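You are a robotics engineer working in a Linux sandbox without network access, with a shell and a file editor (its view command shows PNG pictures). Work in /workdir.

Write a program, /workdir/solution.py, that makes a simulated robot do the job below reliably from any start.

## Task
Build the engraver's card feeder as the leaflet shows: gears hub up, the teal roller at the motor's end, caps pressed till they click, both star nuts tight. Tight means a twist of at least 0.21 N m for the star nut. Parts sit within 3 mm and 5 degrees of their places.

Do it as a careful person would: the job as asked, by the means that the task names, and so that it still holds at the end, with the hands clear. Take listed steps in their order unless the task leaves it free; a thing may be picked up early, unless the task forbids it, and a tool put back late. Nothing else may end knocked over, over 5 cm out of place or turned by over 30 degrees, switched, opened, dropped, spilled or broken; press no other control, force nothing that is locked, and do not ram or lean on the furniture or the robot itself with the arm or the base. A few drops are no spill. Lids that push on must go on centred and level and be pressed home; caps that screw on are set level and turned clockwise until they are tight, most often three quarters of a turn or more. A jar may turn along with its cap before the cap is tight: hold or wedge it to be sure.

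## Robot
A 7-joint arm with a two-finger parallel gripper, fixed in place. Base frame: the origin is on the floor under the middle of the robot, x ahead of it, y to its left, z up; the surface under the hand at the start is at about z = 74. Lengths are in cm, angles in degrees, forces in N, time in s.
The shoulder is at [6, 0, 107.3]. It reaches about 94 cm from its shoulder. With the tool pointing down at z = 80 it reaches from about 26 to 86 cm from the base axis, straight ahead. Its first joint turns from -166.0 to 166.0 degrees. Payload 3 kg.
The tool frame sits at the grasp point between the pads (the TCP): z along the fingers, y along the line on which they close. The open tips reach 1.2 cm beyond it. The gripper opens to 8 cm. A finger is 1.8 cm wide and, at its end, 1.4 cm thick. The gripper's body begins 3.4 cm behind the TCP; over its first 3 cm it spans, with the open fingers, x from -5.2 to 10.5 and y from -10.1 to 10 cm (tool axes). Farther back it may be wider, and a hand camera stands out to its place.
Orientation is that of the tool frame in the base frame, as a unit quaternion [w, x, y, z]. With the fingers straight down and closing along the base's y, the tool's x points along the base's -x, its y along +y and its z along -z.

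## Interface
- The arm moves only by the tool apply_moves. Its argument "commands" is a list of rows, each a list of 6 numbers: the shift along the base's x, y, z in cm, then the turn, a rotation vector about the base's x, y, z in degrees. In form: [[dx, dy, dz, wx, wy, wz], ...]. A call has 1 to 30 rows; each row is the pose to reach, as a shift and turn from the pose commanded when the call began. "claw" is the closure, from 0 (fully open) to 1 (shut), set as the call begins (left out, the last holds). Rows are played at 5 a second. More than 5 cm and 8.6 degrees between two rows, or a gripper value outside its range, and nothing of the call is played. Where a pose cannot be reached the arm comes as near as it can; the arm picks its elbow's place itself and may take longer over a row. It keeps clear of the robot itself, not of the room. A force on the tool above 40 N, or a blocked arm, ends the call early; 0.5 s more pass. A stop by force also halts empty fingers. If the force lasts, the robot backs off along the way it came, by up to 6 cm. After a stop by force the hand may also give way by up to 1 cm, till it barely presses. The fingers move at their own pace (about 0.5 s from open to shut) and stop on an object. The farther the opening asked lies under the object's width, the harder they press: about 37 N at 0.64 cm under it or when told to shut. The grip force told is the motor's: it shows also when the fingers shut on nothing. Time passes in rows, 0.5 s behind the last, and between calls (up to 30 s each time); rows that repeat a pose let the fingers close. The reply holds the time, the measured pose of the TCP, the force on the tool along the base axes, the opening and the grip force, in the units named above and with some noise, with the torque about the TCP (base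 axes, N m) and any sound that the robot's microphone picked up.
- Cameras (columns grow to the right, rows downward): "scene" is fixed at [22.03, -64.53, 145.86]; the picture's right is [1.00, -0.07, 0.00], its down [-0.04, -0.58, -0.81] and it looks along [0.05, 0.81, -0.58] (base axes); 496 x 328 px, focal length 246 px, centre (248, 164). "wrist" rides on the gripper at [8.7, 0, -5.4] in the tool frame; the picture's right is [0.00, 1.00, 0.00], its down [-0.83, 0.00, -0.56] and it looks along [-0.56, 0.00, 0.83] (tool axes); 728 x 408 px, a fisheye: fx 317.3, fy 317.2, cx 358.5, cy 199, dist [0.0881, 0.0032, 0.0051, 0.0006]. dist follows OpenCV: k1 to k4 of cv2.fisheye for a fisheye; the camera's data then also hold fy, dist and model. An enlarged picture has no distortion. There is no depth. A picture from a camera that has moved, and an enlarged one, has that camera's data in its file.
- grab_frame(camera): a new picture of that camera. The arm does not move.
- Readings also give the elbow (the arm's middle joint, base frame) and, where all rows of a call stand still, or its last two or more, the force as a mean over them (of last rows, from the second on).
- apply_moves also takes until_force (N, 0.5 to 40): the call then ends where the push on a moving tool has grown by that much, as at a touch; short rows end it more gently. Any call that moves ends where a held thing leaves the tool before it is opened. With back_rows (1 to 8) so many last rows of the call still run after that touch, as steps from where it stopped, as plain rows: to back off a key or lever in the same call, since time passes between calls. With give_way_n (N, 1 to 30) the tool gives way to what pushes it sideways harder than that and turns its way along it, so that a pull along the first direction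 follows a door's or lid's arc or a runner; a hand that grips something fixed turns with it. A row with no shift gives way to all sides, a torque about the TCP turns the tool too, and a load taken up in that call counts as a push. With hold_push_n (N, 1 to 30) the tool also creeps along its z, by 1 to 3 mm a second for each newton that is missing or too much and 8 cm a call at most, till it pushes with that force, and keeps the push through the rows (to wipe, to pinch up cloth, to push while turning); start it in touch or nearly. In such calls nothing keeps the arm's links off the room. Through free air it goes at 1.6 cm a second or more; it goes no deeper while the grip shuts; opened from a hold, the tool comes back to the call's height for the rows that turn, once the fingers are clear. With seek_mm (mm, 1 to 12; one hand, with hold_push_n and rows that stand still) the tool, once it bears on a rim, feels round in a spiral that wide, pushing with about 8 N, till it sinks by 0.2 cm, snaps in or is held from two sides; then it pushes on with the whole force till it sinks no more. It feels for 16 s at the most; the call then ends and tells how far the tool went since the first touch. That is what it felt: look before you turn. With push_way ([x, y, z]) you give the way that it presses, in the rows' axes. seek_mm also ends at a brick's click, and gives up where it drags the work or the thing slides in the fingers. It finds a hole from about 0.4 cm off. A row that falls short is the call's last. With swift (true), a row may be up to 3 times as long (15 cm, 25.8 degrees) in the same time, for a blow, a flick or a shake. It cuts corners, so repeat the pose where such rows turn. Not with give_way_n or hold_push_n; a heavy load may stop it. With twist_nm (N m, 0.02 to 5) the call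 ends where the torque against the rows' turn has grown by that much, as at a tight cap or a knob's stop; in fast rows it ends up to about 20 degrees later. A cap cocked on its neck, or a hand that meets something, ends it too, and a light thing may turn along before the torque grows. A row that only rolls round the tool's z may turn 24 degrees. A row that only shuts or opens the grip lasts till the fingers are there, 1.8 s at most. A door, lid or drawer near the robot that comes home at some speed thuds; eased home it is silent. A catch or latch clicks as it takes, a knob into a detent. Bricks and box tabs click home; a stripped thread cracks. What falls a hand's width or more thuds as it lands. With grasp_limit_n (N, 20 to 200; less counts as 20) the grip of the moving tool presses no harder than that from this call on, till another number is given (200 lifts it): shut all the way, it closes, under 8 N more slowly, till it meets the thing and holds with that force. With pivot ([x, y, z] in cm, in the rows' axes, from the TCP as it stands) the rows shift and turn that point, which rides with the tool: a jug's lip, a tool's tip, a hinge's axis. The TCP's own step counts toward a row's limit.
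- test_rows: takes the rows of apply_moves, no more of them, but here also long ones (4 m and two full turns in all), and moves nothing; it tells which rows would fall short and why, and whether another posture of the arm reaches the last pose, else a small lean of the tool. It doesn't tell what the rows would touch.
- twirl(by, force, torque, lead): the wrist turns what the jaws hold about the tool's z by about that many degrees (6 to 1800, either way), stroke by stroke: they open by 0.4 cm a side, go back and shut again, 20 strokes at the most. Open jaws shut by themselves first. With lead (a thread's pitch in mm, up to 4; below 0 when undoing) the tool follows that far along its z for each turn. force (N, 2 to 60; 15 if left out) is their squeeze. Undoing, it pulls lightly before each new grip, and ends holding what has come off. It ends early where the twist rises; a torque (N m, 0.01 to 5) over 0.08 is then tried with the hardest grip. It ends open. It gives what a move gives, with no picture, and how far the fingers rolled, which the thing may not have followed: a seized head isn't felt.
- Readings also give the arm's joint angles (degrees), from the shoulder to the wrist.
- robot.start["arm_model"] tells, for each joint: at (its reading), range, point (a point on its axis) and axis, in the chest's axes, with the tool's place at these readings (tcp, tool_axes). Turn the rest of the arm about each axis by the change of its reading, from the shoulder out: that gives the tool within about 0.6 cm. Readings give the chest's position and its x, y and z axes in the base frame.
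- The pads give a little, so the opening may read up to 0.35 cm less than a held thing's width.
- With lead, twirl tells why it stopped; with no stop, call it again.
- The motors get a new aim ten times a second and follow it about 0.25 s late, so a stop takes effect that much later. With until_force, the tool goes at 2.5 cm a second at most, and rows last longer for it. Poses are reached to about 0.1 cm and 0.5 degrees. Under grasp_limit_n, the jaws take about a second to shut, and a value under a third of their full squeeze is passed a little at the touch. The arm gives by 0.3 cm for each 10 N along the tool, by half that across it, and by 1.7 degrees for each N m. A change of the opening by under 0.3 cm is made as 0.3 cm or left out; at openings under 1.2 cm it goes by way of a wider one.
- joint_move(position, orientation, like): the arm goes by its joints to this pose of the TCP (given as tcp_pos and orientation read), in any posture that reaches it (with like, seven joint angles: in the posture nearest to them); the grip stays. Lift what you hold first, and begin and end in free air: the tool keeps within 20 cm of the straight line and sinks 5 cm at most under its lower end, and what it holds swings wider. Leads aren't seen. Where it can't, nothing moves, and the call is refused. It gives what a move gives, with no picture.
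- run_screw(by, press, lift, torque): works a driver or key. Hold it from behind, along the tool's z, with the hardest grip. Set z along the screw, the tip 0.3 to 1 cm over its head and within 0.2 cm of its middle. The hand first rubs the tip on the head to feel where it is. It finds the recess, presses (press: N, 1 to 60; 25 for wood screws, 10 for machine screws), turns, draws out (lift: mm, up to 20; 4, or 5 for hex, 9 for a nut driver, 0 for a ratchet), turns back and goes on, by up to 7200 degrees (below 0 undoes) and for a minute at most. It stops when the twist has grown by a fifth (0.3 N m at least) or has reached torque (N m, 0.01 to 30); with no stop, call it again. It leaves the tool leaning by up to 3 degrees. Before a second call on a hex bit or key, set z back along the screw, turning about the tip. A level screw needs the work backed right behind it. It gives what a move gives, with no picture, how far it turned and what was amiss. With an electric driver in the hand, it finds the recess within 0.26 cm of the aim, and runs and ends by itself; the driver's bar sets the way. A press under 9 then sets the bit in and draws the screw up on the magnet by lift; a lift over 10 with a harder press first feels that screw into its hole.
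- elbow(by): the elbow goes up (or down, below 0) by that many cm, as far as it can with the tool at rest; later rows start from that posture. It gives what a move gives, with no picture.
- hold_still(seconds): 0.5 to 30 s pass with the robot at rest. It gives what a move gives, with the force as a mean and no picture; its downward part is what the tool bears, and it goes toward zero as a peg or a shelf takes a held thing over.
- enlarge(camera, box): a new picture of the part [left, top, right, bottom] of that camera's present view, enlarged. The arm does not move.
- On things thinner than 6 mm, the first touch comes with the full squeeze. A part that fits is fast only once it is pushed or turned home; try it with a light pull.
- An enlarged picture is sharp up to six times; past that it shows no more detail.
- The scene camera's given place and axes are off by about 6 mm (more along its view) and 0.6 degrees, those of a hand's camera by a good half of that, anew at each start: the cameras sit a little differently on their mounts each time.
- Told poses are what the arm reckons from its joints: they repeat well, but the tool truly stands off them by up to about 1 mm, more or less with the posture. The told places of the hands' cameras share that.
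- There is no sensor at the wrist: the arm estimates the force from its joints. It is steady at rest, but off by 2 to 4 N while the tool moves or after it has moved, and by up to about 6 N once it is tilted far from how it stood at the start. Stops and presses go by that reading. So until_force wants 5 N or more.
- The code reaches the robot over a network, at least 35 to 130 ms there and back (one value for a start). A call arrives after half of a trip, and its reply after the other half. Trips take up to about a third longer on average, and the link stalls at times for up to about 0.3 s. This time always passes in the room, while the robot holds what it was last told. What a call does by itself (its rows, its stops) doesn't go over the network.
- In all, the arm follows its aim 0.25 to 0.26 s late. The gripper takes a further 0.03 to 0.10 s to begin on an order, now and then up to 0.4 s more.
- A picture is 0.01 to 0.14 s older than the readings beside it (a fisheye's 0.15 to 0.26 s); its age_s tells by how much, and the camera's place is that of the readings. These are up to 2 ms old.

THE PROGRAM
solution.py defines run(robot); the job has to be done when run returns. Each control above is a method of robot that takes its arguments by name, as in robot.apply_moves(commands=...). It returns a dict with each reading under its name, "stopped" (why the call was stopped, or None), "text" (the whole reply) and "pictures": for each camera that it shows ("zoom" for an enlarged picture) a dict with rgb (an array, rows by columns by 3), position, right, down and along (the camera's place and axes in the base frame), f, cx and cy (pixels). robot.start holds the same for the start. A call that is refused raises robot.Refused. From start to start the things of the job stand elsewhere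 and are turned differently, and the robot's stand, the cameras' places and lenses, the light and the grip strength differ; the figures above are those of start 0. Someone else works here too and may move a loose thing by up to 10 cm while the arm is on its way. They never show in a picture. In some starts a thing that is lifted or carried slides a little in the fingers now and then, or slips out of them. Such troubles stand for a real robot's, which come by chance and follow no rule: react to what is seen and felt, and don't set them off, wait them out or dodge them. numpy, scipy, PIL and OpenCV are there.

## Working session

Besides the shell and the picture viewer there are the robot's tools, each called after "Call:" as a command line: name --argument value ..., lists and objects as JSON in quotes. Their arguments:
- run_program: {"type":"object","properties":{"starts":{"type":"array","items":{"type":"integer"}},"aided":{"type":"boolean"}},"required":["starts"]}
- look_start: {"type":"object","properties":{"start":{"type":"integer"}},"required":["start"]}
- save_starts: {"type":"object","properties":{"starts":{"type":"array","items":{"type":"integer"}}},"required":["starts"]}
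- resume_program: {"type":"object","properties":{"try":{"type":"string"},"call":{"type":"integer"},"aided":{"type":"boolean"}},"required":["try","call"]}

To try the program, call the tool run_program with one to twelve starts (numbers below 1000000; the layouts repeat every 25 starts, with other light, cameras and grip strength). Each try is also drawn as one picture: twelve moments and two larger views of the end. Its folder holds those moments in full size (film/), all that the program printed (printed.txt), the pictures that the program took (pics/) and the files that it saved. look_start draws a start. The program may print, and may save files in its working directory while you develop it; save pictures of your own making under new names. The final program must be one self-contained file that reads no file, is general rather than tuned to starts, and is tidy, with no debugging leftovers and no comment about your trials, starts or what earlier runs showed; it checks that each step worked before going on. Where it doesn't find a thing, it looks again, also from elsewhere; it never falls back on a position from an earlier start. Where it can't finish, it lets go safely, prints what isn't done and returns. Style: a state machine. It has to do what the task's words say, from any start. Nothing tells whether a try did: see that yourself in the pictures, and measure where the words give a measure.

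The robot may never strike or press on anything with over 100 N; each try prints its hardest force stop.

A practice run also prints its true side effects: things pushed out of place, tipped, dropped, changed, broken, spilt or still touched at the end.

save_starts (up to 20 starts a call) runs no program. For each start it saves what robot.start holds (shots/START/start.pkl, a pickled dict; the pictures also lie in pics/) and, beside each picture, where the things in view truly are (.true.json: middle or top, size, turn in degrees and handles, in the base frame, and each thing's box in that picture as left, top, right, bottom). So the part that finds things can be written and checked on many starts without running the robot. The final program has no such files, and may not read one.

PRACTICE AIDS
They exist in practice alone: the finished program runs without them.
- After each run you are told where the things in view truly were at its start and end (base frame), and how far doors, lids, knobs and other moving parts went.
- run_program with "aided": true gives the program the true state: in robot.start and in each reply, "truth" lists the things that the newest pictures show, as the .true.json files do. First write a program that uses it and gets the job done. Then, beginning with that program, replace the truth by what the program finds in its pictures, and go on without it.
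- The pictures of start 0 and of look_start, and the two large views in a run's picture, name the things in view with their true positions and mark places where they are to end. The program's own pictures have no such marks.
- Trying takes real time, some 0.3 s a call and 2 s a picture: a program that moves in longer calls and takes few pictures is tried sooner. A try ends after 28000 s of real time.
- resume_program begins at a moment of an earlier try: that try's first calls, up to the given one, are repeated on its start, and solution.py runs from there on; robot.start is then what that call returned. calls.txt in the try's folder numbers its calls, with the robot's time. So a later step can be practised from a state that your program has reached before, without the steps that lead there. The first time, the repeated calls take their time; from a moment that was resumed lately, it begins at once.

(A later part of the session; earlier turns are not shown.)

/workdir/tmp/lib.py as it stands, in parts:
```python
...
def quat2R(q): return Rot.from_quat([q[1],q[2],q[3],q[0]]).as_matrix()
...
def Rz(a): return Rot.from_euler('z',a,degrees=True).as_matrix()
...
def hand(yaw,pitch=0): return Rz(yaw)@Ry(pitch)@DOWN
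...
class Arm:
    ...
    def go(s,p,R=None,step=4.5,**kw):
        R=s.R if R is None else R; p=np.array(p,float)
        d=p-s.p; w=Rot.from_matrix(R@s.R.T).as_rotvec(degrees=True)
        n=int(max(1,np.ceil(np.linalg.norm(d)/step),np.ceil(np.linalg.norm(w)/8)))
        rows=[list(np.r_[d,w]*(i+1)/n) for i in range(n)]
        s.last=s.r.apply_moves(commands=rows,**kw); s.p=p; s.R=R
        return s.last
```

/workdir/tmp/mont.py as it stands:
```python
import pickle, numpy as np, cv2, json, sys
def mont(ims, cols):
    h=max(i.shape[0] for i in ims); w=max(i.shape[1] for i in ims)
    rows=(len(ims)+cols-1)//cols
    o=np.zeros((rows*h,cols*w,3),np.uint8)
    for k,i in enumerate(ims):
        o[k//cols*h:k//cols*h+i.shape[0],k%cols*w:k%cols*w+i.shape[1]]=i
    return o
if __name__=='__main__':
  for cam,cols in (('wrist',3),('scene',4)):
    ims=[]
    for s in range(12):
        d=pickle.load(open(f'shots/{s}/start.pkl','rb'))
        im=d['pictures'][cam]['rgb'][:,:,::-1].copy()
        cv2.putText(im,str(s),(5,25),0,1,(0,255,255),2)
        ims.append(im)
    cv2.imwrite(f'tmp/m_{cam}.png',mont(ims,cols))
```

Call:
run_program --starts '[0]' --aided true

```text
start 0: the program crashed; ended at 3 s after 3 calls; force stops 0; side effects: none; picture: runs/007_start0/film.png
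truly, at the start (base frame, cm): feeder chassis middle [42.4, 33.8, 78.1], turned -138.0 degrees; feeder deck middle [31.2, 64.5, 75.7], turned -65.0 degrees; bearing bar middle [38.3, 67.7, 75.8], turned -65.0 degrees; drive gear middle [44.6, 52.1, 74.6], turned -22.0 degrees; drive roller middle [52.3, 18.3, 75.1], turned -48.0 degrees; cleaning roller middle [60.2, 31.0, 75.1], turned 82.0 degrees; drive gear middle [22.3, 43.0, 74.6], turned -126.0 degrees; drive roller middle [53.1, 11.5, 75.1], turned -105.0 degrees; pinch roller middle [67.6, 5.8, 75.1], turned -162.0 degrees; drive gear middle [26.6, 52.5, 74.6], turned -73.0 degrees; drive roller middle [58.8, 5.7, 75.1], turned -170.0 degrees; pinch roller middle [51.3, 26.0, 75.1], turned -92.0 degrees; idler gear middle [34.5, 49.6, 74.6], turned -56.0 degrees; spacer sleeve middle [63.6, 8.4, 75.2], turned -153.0 degrees; idler gear middle [13.0, 59.2, 74.6], turned -153.0 degrees; spacer sleeve middle [65.0, 25.9, 75.2], turned 89.0 degrees
truly, at the end (base frame, cm): feeder chassis middle [42.4, 33.8, 78.1], turned -138.0 degrees; feeder deck middle [31.2, 64.5, 75.7], turned -65.0 degrees; bearing bar middle [38.3, 67.7, 75.8], turned -65.0 degrees; drive gear middle [44.6, 52.1, 74.6], turned -22.0 degrees; drive roller middle [52.3, 18.3, 75.1], turned -48.0 degrees; cleaning roller middle [60.2, 31.0, 75.1], turned 82.0 degrees; drive gear middle [22.3, 43.0, 74.6], turned -126.0 degrees; drive roller middle [53.1, 11.5, 75.1], turned -105.0 degrees; pinch roller middle [67.6, 5.8, 75.1], turned -162.0 degrees; drive gear middle [26.6, 52.5, 74.6], turned -73.0 degrees; drive roller middle [58.8, 5.7, 75.1], turned -170.0 degrees; pinch roller middle [51.3, 26.0, 75.1], turned -92.0 degrees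; idler gear middle [34.5, 49.6, 74.6], turned -56.0 degrees; spacer sleeve middle [63.6, 8.4, 75.2], turned -153.0 degrees; spacer sleeve middle [65.0, 25.9, 75.2], turned 89.0 degrees; shaft cap middle [55.0, 28.6, 74.7], turned 72.0 degrees
Traceback (most recent call last):
  File "solution.py", line 54, in run
    for yaw in (-48,-3,42,87,132): look(C,26,yaw,0,12.5,f'ch{yaw}')
                                   ~~~~^^^^^^^^^^^^^^^^^^^^^^^^^^^^
  File "solution.py", line 52, in look
    print(name,r['tcp_pos'],r['stopped'],r["joints allow a turn about the tool's z of"])
                                         ~^^^^^^^^^^^^^^^^^^^^^^^^^^^^^^^^^^^^^^^^^^^^^
KeyError: "joints allow a turn about the tool's z of"
```

```bash
cd /workdir; sed -i "s/r\[\"joints allow a turn about the tool's z of\"\]/r['joint angles']/" solution.py
```

```text
(no output)
```

Call:
run_program --starts '[0]' --aided true

```text
start 0: the program ran to its end; ended at 86 s after 77 calls; force stops 0; side effects: none; picture: runs/008_start0/film.png
truly, at the start (base frame, cm): feeder chassis middle [42.4, 33.8, 78.1], turned -138.0 degrees; feeder deck middle [31.2, 64.5, 75.7], turned -65.0 degrees; bearing bar middle [38.3, 67.7, 75.8], turned -65.0 degrees; drive gear middle [44.6, 52.1, 74.6], turned -22.0 degrees; drive roller middle [52.3, 18.3, 75.1], turned -48.0 degrees; cleaning roller middle [60.2, 31.0, 75.1], turned 82.0 degrees; drive gear middle [22.3, 43.0, 74.6], turned -126.0 degrees; drive roller middle [53.1, 11.5, 75.1], turned -105.0 degrees; pinch roller middle [67.6, 5.8, 75.1], turned -162.0 degrees; drive gear middle [26.6, 52.5, 74.6], turned -73.0 degrees; drive roller middle [58.8, 5.7, 75.1], turned -170.0 degrees; pinch roller middle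 [51.3, 26.0, 75.1], turned -92.0 degrees; idler gear middle [34.5, 49.6, 74.6], turned -56.0 degrees; spacer sleeve middle [63.6, 8.4, 75.2], turned -153.0 degrees; idler gear middle [13.0, 59.2, 74.6], turned -153.0 degrees; spacer sleeve middle [65.0, 25.9, 75.2], turned 89.0 degrees
truly, at the end (base frame, cm): feeder chassis middle [42.4, 33.8, 78.1], turned -138.0 degrees; feeder deck middle [31.2, 64.5, 75.7], turned -65.0 degrees; bearing bar middle [38.3, 67.7, 75.8], turned -65.0 degrees; drive roller middle [52.3, 18.3, 75.1], turned -48.0 degrees; cleaning roller middle [60.2, 31.0, 75.1], turned 82.0 degrees; drive roller middle [53.1, 11.5, 75.1], turned -105.0 degrees; pinch roller middle [67.6, 5.8, 75.1], turned -162.0 degrees; drive roller middle [58.8, 5.7, 75.1], turned -170.0 degrees; pinch roller middle [51.3, 26.0, 75.1], turned -92.0 degrees; spacer sleeve middle [63.6, 8.4, 75.2], turned -153.0 degrees; spacer sleeve middle [65.0, 25.9, 75.2], turned 89.0 degrees; shaft cap middle [55.0, 28.6, 74.7], turned 72.0 degrees; shaft cap middle [69.8, 29.9, 74.7], turned -25.0 degrees; shaft cap middle [81.5, 31.4, 74.7], turned -7.0 degrees; star nut middle [66.8, 21.0, 74.8], turned -28.0 degrees; star nut middle [76.0, 11.4, 74.8], turned -81.0 degrees
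ne [31.6, 55.6, -29.6, 73.2, 41.7, 84.5, 23.7]
nut [66.59, 17.4, 85.92] None [58.6, 39.7, -44.4, 110.3, 35.4, 41.4, 24.7]
nut top [71.51, 14.63, 82.9] None [26.9, 58.4, -30.1, 68.7, 40.8, 87.0, 21.0]
cap [69.63, 26.31, 85.71] None [58.2, 47.5, -41.4, 95.3, 34.2, 48.0, 34.4]
cap top [74.47, 23.52, 82.86] None [23.3, 71.9, -24.9, 40.7, 41.8, 94.8, 34.2]
[{'name': 'feeder chassis', 'centre': [42.4, 33.8, 78.1], 'size': [22.0, 12.5, 8.1], 'yaw': -138.0, 'tilt': 0, 'foot_top_z': [74.0, 82.1]}, {'name': 'feeder deck', 'centre': [31.2, 64.5, 75.7], 'size': [20.4, 5.5, 0.6], 'yaw': -65.0, 'tilt': 0, 'foot_top_z': [75.4, 76.0]}, {'name': 'bearing bar', 'centre': [38.3, 67.7, 75.8], 'size': [20.4, 2.2, 0.8], 'yaw': -65.0, 'tilt': 0, 'foot_top_z': [75.4, 76.2]}, {'name': 'drive gear', 'centre': [44.6, 52.1, 74.6], 'size': [3.1, 3.1, 1.3], 'yaw': -22.0, 'tilt': 0, 'foot_top_z': [74.0, 75.3]}, {'name': 'drive roller', 'centre': [52.3, 18.3, 75.1], 'size': [2.9, 2.9, 2.2], 'yaw': -48.0, 'tilt': 0, 'foot_top_z': [74.0, 76.2]}, {'name': 'cleaning roller', 'centre': [60.2, 31.0, 75.1], 'size': [2.0, 2.0, 2.2], 'yaw': 82.0, 'tilt': 0, 'foot_top_z': [74.0, 76.2]}, {'name': 'drive gear', 'centre': [22.3, 43.0, 74.6], 'size': [3.1, 3.1, 1.3], 'yaw': -126.0, 'tilt': 0, 'foot_top_z': [74.0, 75.3]}, {'name': 'drive roller', 'centre': [53.1, 11.5, 75.1], 'size': [2.9, 2.9, 2.2], 'yaw': -105.0, 'tilt': 0, 'foot_top_z': [74.0, 76.2]}, {'name': 'pinch roller', 'centre': [67.6, 5.8, 75.1], 'size': [2.0, 2.0, 2.2], 'yaw': -162.0, 'tilt': 0, 'foot_top_z': [74.0, 76.2]}, {'name': 'drive gear', 'centre': [26.6, 52.5, 74.6], 'size': [3.1, 3.1, 1.3], 'yaw': -73.0, 'tilt': 0, 'foot_top_z': [74.0, 75.3]}, {'name': 'drive roller', 'centre': [58.8, 5.7, 75.1], 'size': [2.9, 2.9, 2.2], 'yaw': -170.0, 'tilt': 0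, 'foot_top_z': [74.0, 76.2]}, {'name': 'pinch roller', 'centre': [51.3, 26.0, 75.1], 'size': [2.0, 2.0, 2.2], 'yaw': -92.0, 'tilt': 0, 'foot_top_z': [74.0, 76.2]}, {'name': 'idler gear', 'centre': [34.5, 49.6, 74.6], 'size': [2.3, 2.3, 1.3], 'yaw': -56.0, 'tilt': 0, 'foot_top_z': [74.0, 75.3]}, {'name': 'spacer sleeve', 'centre': [63.6, 8.4, 75.2], 'size': [1.6, 1.6, 2.4], 'yaw': -153.0, 'tilt': 0, 'foot_top_z': [74.0, 76.4]}, {'name': 'idler gear', 'centre': [13.0, 59.2, 74.6], 'size': [2.3, 2.3, 1.3], 'yaw': -153.0, 'tilt': 0, 'foot_top_z': [74.0, 75.3]}, {'name': 'spacer sleeve', 'centre': [65.0, 25.9, 75.2], 'size': [1.6, 1.6, 2.4], 'yaw': 89.0, 'tilt': 0, 'foot_top_z': [74.0, 76.4]}]
```

```bash
cd /workdir; cut -c1-150 runs/008_start0/printed.txt | head -30; python3 - <<'E'
import sys; sys.path.insert(0,'tmp')
from lib import *
from mont import mont
out=pickle.load(open('runs/008_start0/views.pkl','rb'))
ims=[]
for name,z,p,q,w in out:
    im=z['rgb'][:,:,::-1].copy()
    cv2.putText(im,name,(5,25),0,1,(0,255,255),2)
    ims.append(im)
cv2.imwrite('tmp/a.png',mont([ims[i] for i in (0,2,5,8,9,10)],3))
cv2.imwrite('tmp/b.png',mont([cv2.resize(i,(400,400),interpolation=cv2.INTER_AREA) for i in ims[11:]],5))
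E
```

```text
ch-48 [38.46, 38.16, 94.27] None [32.7, 3.0, 16.8, 135.8, -1.3, 41.4, 98.4]
ch-3 [36.58, 34.09, 94.27] None [31.9, -3.8, 16.3, 144.1, 1.6, 39.6, 49.9]
ch42 [38.07, 29.82, 94.27] None [31.9, -7.0, 11.2, 148.1, 2.1, 38.5, -0.5]
ch87 [42.13, 27.9, 94.29] None [31.5, -3.9, 6.2, 144.4, 0.6, 39.6, -49.8]
ch132 [46.32, 29.46, 94.25] None [30.7, 2.6, 5.4, 136.4, -0.3, 41.0, -95.7]
top132 [39.55, 36.88, 92.79] None [45.0, 9.9, 12.3, 129.7, -41.5, 58.7, -46.7]
top42 [45.59, 36.64, 92.76] None [40.8, 28.7, 2.2, 97.8, -0.7, 87.4, 1.3]
top-48 [45.27, 30.62, 92.71] None [32.9, 9.2, -4.3, 130.6, 41.2, 56.9, 48.3]
low-48 [33.11, 44.04, 91.24] None [116.2, 21.2, -52.8, 127.0, -8.2, 49.7, 117.8]
deck top [38.9, 63.46, 92.16] None [63.0, 71.3, -20.2, 26.1, 33.7, 109.2, 30.8]
deck [30.73, 59.69, 91.98] None [109.4, 34.2, -45.4, 107.2, 27.7, 46.7, 26.2]
gear [42.79, 46.74, 88.1] None [97.9, 31.0, -46.2, 119.6, 31.7, 37.7, 11.5]
gear top [49.6, 49.28, 83.76] None [65.0, 57.7, -31.4, 68.8, 35.4, 89.6, 9.9]
idler [32.6, 44.27, 88.12] None [113.9, 19.6, -52.0, 136.0, 24.1, 30.3, 23.5]
idler top [39.46, 46.86, 83.78] None [79.4, 43.1, -34.8, 97.4, 36.5, 77.8, 8.8]
drive [52.13, 14.73, 86.13] None [77.5, 19.6, -54.9, 141.7, 27.4, 26.3, 30.0]
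drive top [57.03, 11.92, 83.25] None [43.3, 36.3, -38.3, 112.0, 40.5, 71.0, 11.3]
teal [60.08, 27.31, 86.13] None [71.4, 36.0, -45.0, 115.7, 32.5, 39.4, 37.1]
teal top [64.95, 24.58, 83.24] None [39.7, 49.5, -30.0, 84.9, 43.2, 78.9, 25.0]
sleeve [64.8, 22.3, 86.21] None [63.3, 38.9, -44.2, 110.8, 34.0, 41.3, 30.6]
sleeve top [69.72, 19.47, 83.34] None [31.6, 55.6, -29.6, 73.2, 41.7, 84.5, 23.7]
nut [66.59, 17.4, 85.92] None [58.6, 39.7, -44.4, 110.3, 35.4, 41.4, 24.7]
nut top [71.51, 14.63, 82.9] None [26.9, 58.4, -30.1, 68.7, 40.8, 87.0, 21.0]
cap [69.63, 26.31, 85.71] None [58.2, 47.5, -41.4, 95.3, 34.2, 48.0, 34.4]
cap top [74.47, 23.52, 82.86] None [23.3, 71.9, -24.9, 40.7, 41.8, 94.8, 34.2]
[{'name': 'feeder chassis', 'centre': [42.4, 33.8, 78.1], 'size': [22.0, 12.5, 8.1], 'yaw': -138.0, 'tilt': 0, 'foot_top_z': [74.0, 82.1]}, {'name': '
```

View /workdir/tmp/a.png

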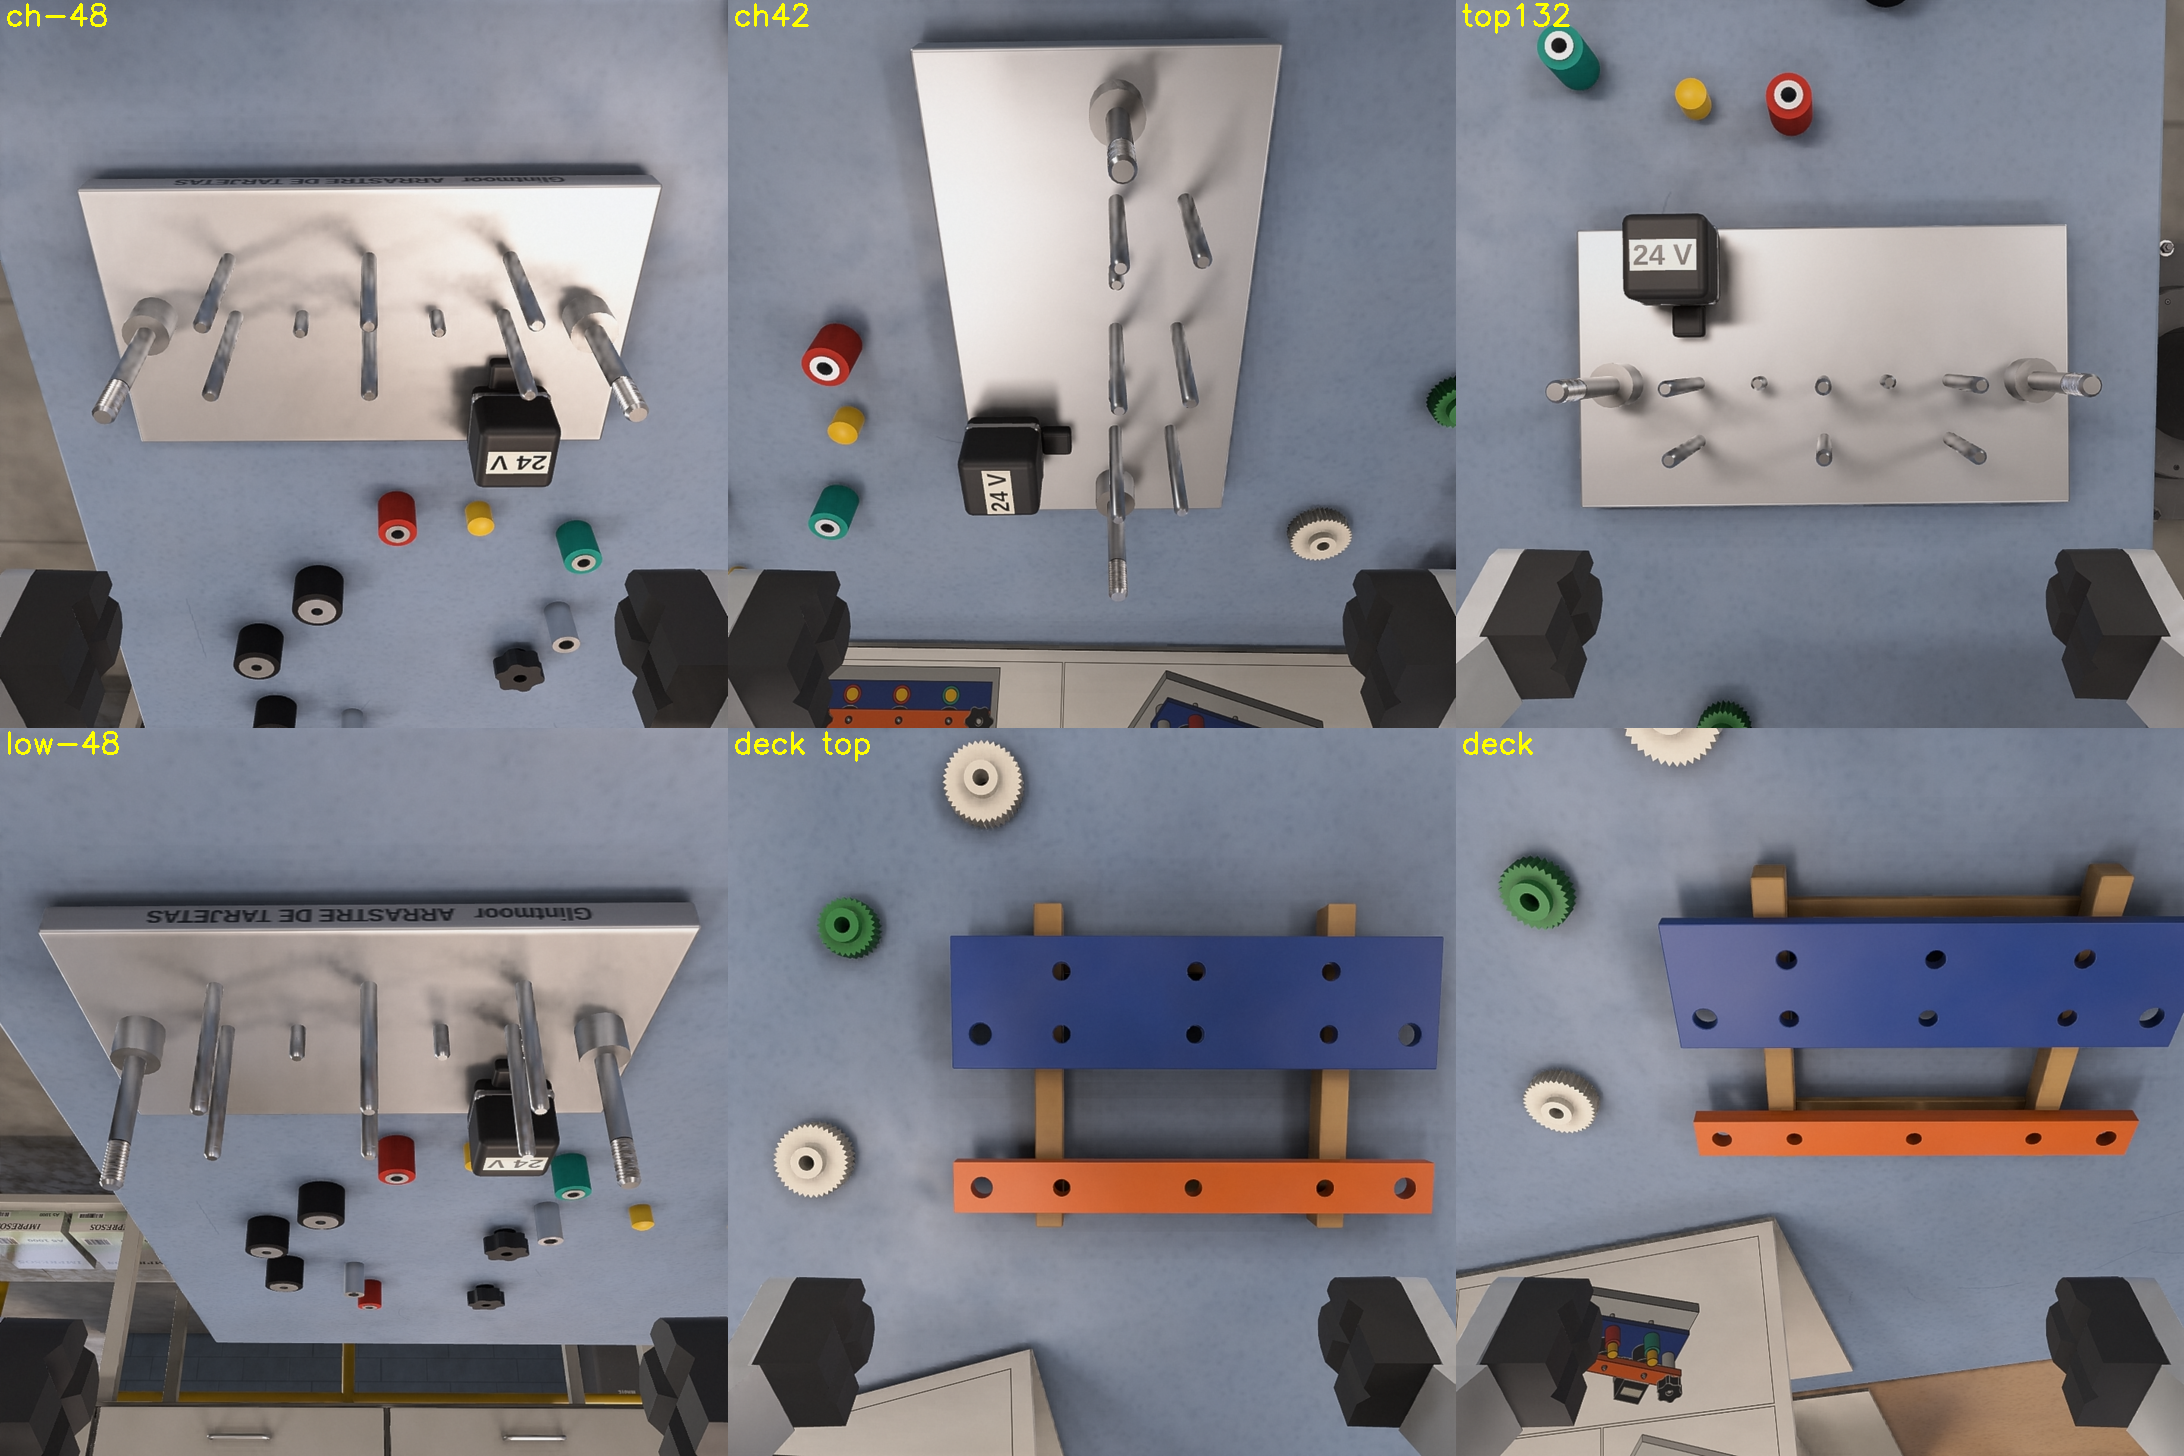

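View /workdir/tmp/b.png

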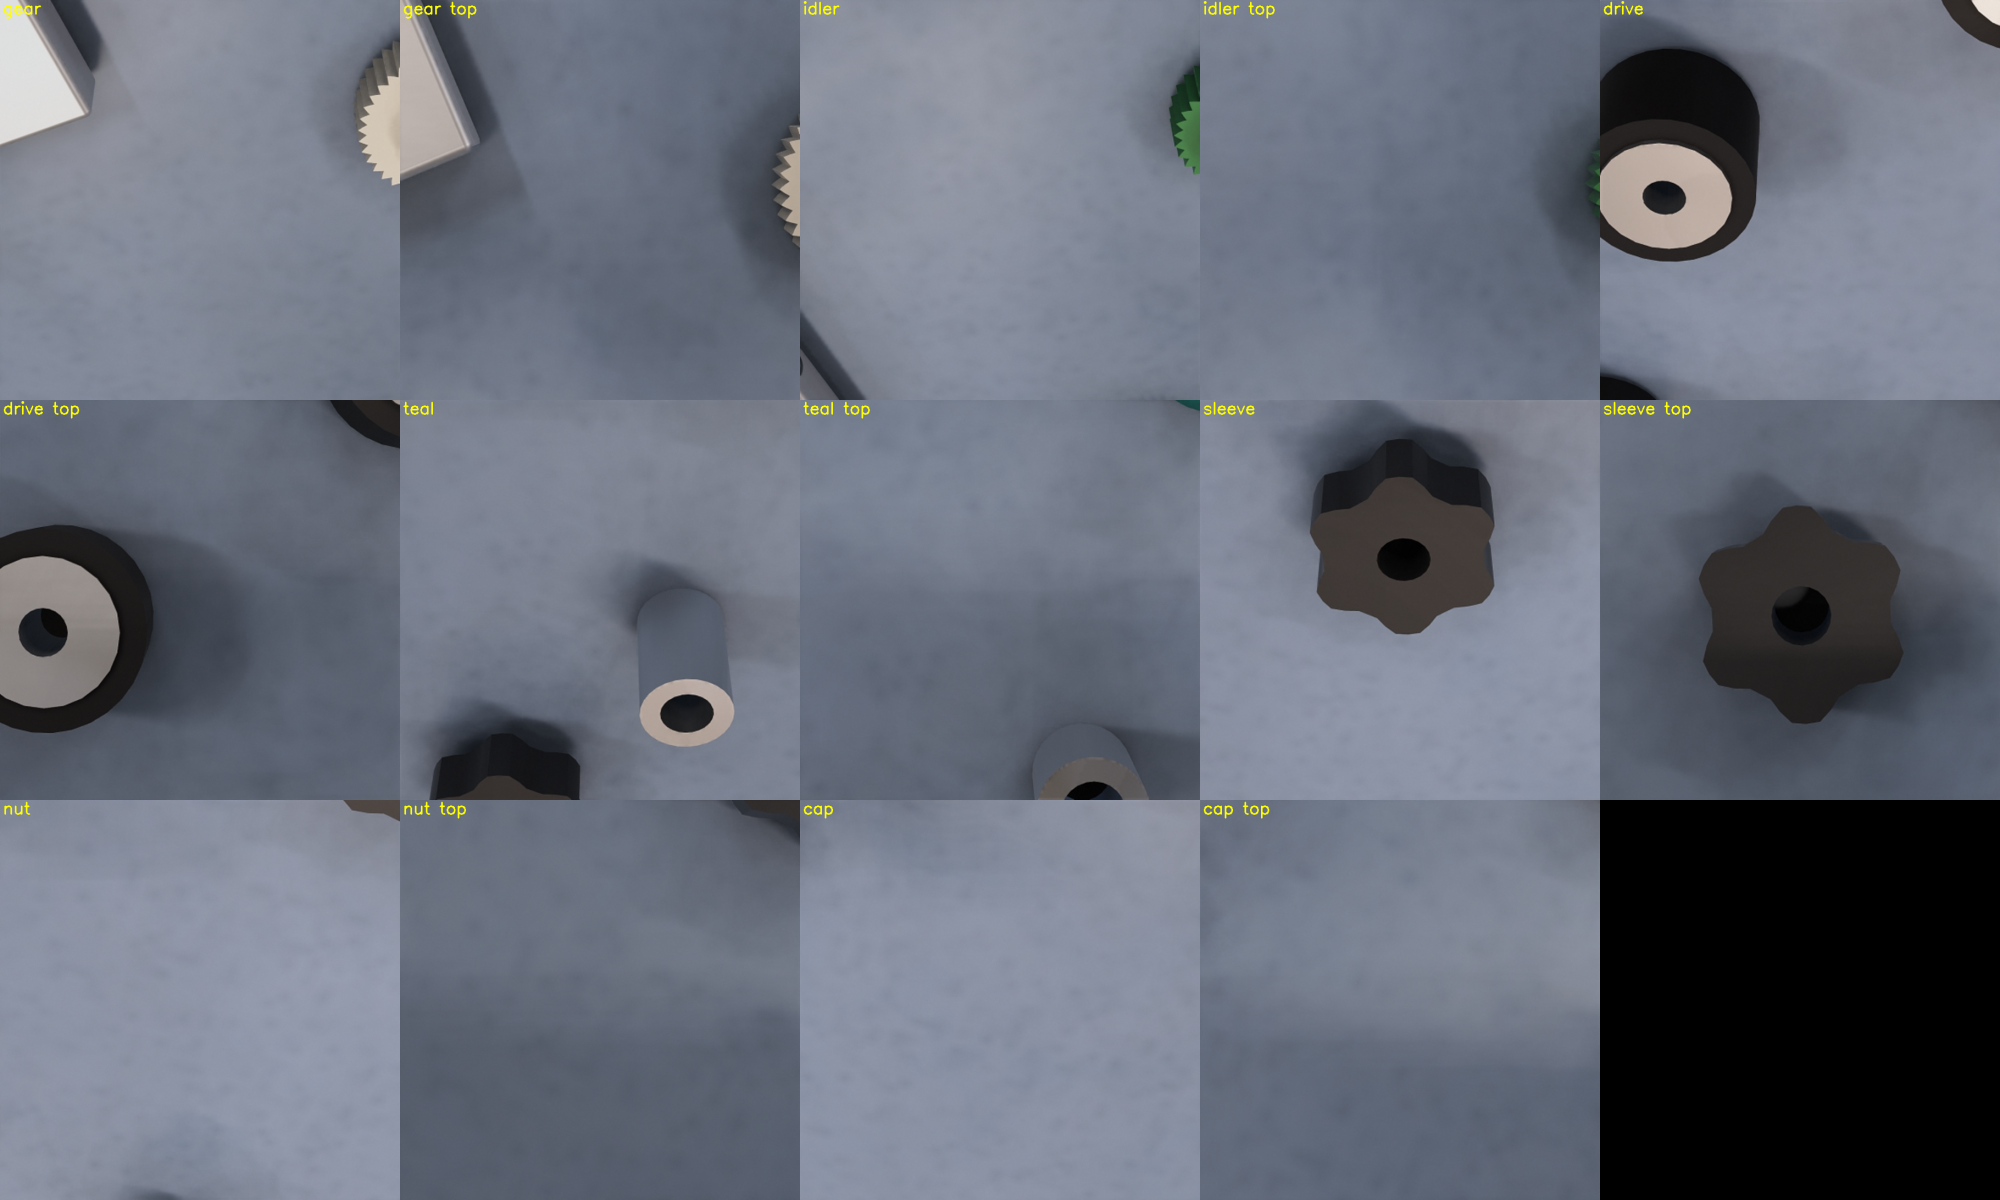

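```bash
cd /workdir
python3 - <<'E'
s=open('tmp/lib.py').read()
s=s.replace("s.p=p; s.R=R\n","s.p=p; s.R=R\n        m=np.array(s.last['tcp_pos']); Rm=quat2R(s.last['orientation'])\n        if np.linalg.norm(m-p)>0.3 or s.last['stopped']: print('short',m,p,s.last['stopped']); s.p=m; s.R=Rm\n")
open('tmp/lib.py','w').write(s)
E
cat tmp/lib.py > solution.py; cat >> solution.py <<'E'
CAM=np.array([8.76,0.02,-5.24]); AL=np.array([-0.5625,0,0.8268])
def run(robot):
    a=Arm(robot)
    out=[]
    def look(X,dist,yaw,pitch,half,name):
        R=hand(yaw,pitch); X=np.array(X,float)
        p=X-R@AL*dist-R@CAM
        a.go(p,R); r=robot.hold_still(seconds=0.5)
        h=317*half/dist
        z=robot.enlarge(camera='wrist',box=[int(358-h),max(0,int(199-h)),int(358+h),min(408,int(199+h))])
        out.append((name,z['pictures']['zoom'],r['tcp_pos'],r['orientation'],r['joint angles']))
    C=np.array([42.4,33.8,78]); M=Rz(-138)
    for yaw in (-48,-3,42,87,132): look(C,23,yaw,0,12.5,f'ch{yaw}')
    for nm,X in (('post',[9,-0.85,3.5]),('back',[5.6,-0.85,2.5]),('front',[5.6,-3.4,2]),('idl',[2.8,-0.85,-2])):
        for yaw,pit in ((100,-20),(10,-20)): look(C+M@X,20 if nm!='idl' else 24,yaw,pit,2.5,f'{nm}{yaw}')
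    a.go([40,45,95],hand(40))
    for n,X in (('gear',[26.6,52.5,74.6]),('idler',[34.5,49.6,74.6])):
        look(X,17,50,0,2.8,n); look(X,17,120,0,2.8,n); look(X,15,50,34,2.5,n+' top')
    a.go([50,25,100],hand(0))
    for n,X in (('drive',[52.3,18.3,75.1]),('teal',[60.2,31,75.1]),('sleeve',[65,25.9,75.2]),('nut',[66.8,21,74.8]),('cap',[69.8,29.9,74.7])):
        look(X,17,-30,0,2.8,n); look(X,17,50,0,2.8,n); look(X,15,10,34,2.5,n+' top')
    a.go([45,40,100],hand(25))
    for yaw in (-10,25,70,115): look([34,66,76],24,yaw,0,12.5,'deck')
    pickle.dump(out,open('views.pkl','wb'))
E
```

```text
(no output)
```

Call:
run_program --starts '[0]'

```text
start 0: the program ran to its end; ended at 143 s after 117 calls; force stops 0; side effects: none; picture: runs/009_start0/film.png
truly, at the start (base frame, cm): feeder chassis middle [42.4, 33.8, 78.1], turned -138.0 degrees; feeder deck middle [31.2, 64.5, 75.7], turned -65.0 degrees; bearing bar middle [38.3, 67.7, 75.8], turned -65.0 degrees; drive gear middle [44.6, 52.1, 74.6], turned -22.0 degrees; drive roller middle [52.3, 18.3, 75.1], turned -48.0 degrees; cleaning roller middle [60.2, 31.0, 75.1], turned 82.0 degrees; drive gear middle [22.3, 43.0, 74.6], turned -126.0 degrees; drive roller middle [53.1, 11.5, 75.1], turned -105.0 degrees; pinch roller middle [67.6, 5.8, 75.1], turned -162.0 degrees; drive gear middle [26.6, 52.5, 74.6], turned -73.0 degrees; drive roller middle [58.8, 5.7, 75.1], turned -170.0 degrees; pinch roller middle [51.3, 26.0, 75.1], turned -92.0 degrees; idler gear middle [34.5, 49.6, 74.6], turned -56.0 degrees; spacer sleeve middle [63.6, 8.4, 75.2], turned -153.0 degrees; idler gear middle [13.0, 59.2, 74.6], turned -153.0 degrees; spacer sleeve middle [65.0, 25.9, 75.2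], turned 89.0 degrees
truly, at the end (base frame, cm): feeder chassis middle [42.4, 33.8, 78.1], turned -138.0 degrees; feeder deck middle [31.2, 64.5, 75.7], turned -65.0 degrees; bearing bar middle [38.3, 67.7, 75.8], turned -65.0 degrees; drive gear middle [44.6, 52.1, 74.6], turned -22.0 degrees; drive roller middle [52.3, 18.3, 75.1], turned -48.0 degrees; drive gear middle [22.3, 43.0, 74.6], turned -126.0 degrees; drive roller middle [53.1, 11.5, 75.1], turned -105.0 degrees; pinch roller middle [67.6, 5.8, 75.1], turned -162.0 degrees; drive gear middle [26.6, 52.5, 74.6], turned -73.0 degrees; drive roller middle [58.8, 5.7, 75.1], turned -170.0 degrees; idler gear middle [34.5, 49.6, 74.6], turned -56.0 degrees; idler gear middle [13.0, 59.2, 74.6], turned -153.0 degrees; star nut middle [66.8, 21.0, 74.8], turned -28.0 degrees; star nut middle [76.0, 11.4, 74.8], turned -81.0 degrees; deck rest middle [33.8, 65.7, 74.7], turned -65.0 degrees; leaflet middle [69.6, 54.9, 87.3], turned -50.0 degrees
short [68.91 26.43 81.08] [69.21087125 26.62218168 80.95722738] None
short [70.73 21.75 80.85] [71.01087125 21.72218168 80.55722738] None
short [72.15 29.94 81.64] [74.01087125 30.62218168 80.45722738] None
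```

```bash
cd /workdir; python3 - <<'E'
import sys; sys.path.insert(0,'tmp')
from lib import *
from mont import mont
out=pickle.load(open('runs/009_start0/views.pkl','rb'))
ims=[]
for k,(name,z,p,q,w) in enumerate(out):
    im=z['rgb'][:,:,::-1].copy()
    cv2.putText(im,f'{k} {name}',(5,35),0,1.4,(0,255,255),3)
    ims.append(im)
cv2.imwrite('tmp/a.png',mont([cv2.resize(i,(450,450),interpolation=cv2.INTER_AREA) for i in ims[5:13]],4))
cv2.imwrite('tmp/b.png',mont([cv2.resize(i,(300,300),interpolation=cv2.INTER_AREA) for i in ims[13:34]],6))
import json
for f in ('009_start0',):
    print([t for t in json.load(open('shots/8/pics/000_wrist.true.json'))['things'] if t['name'] in('star nut','shaft cap','leaflet','deck rest')])
E
```

```text
[]
```

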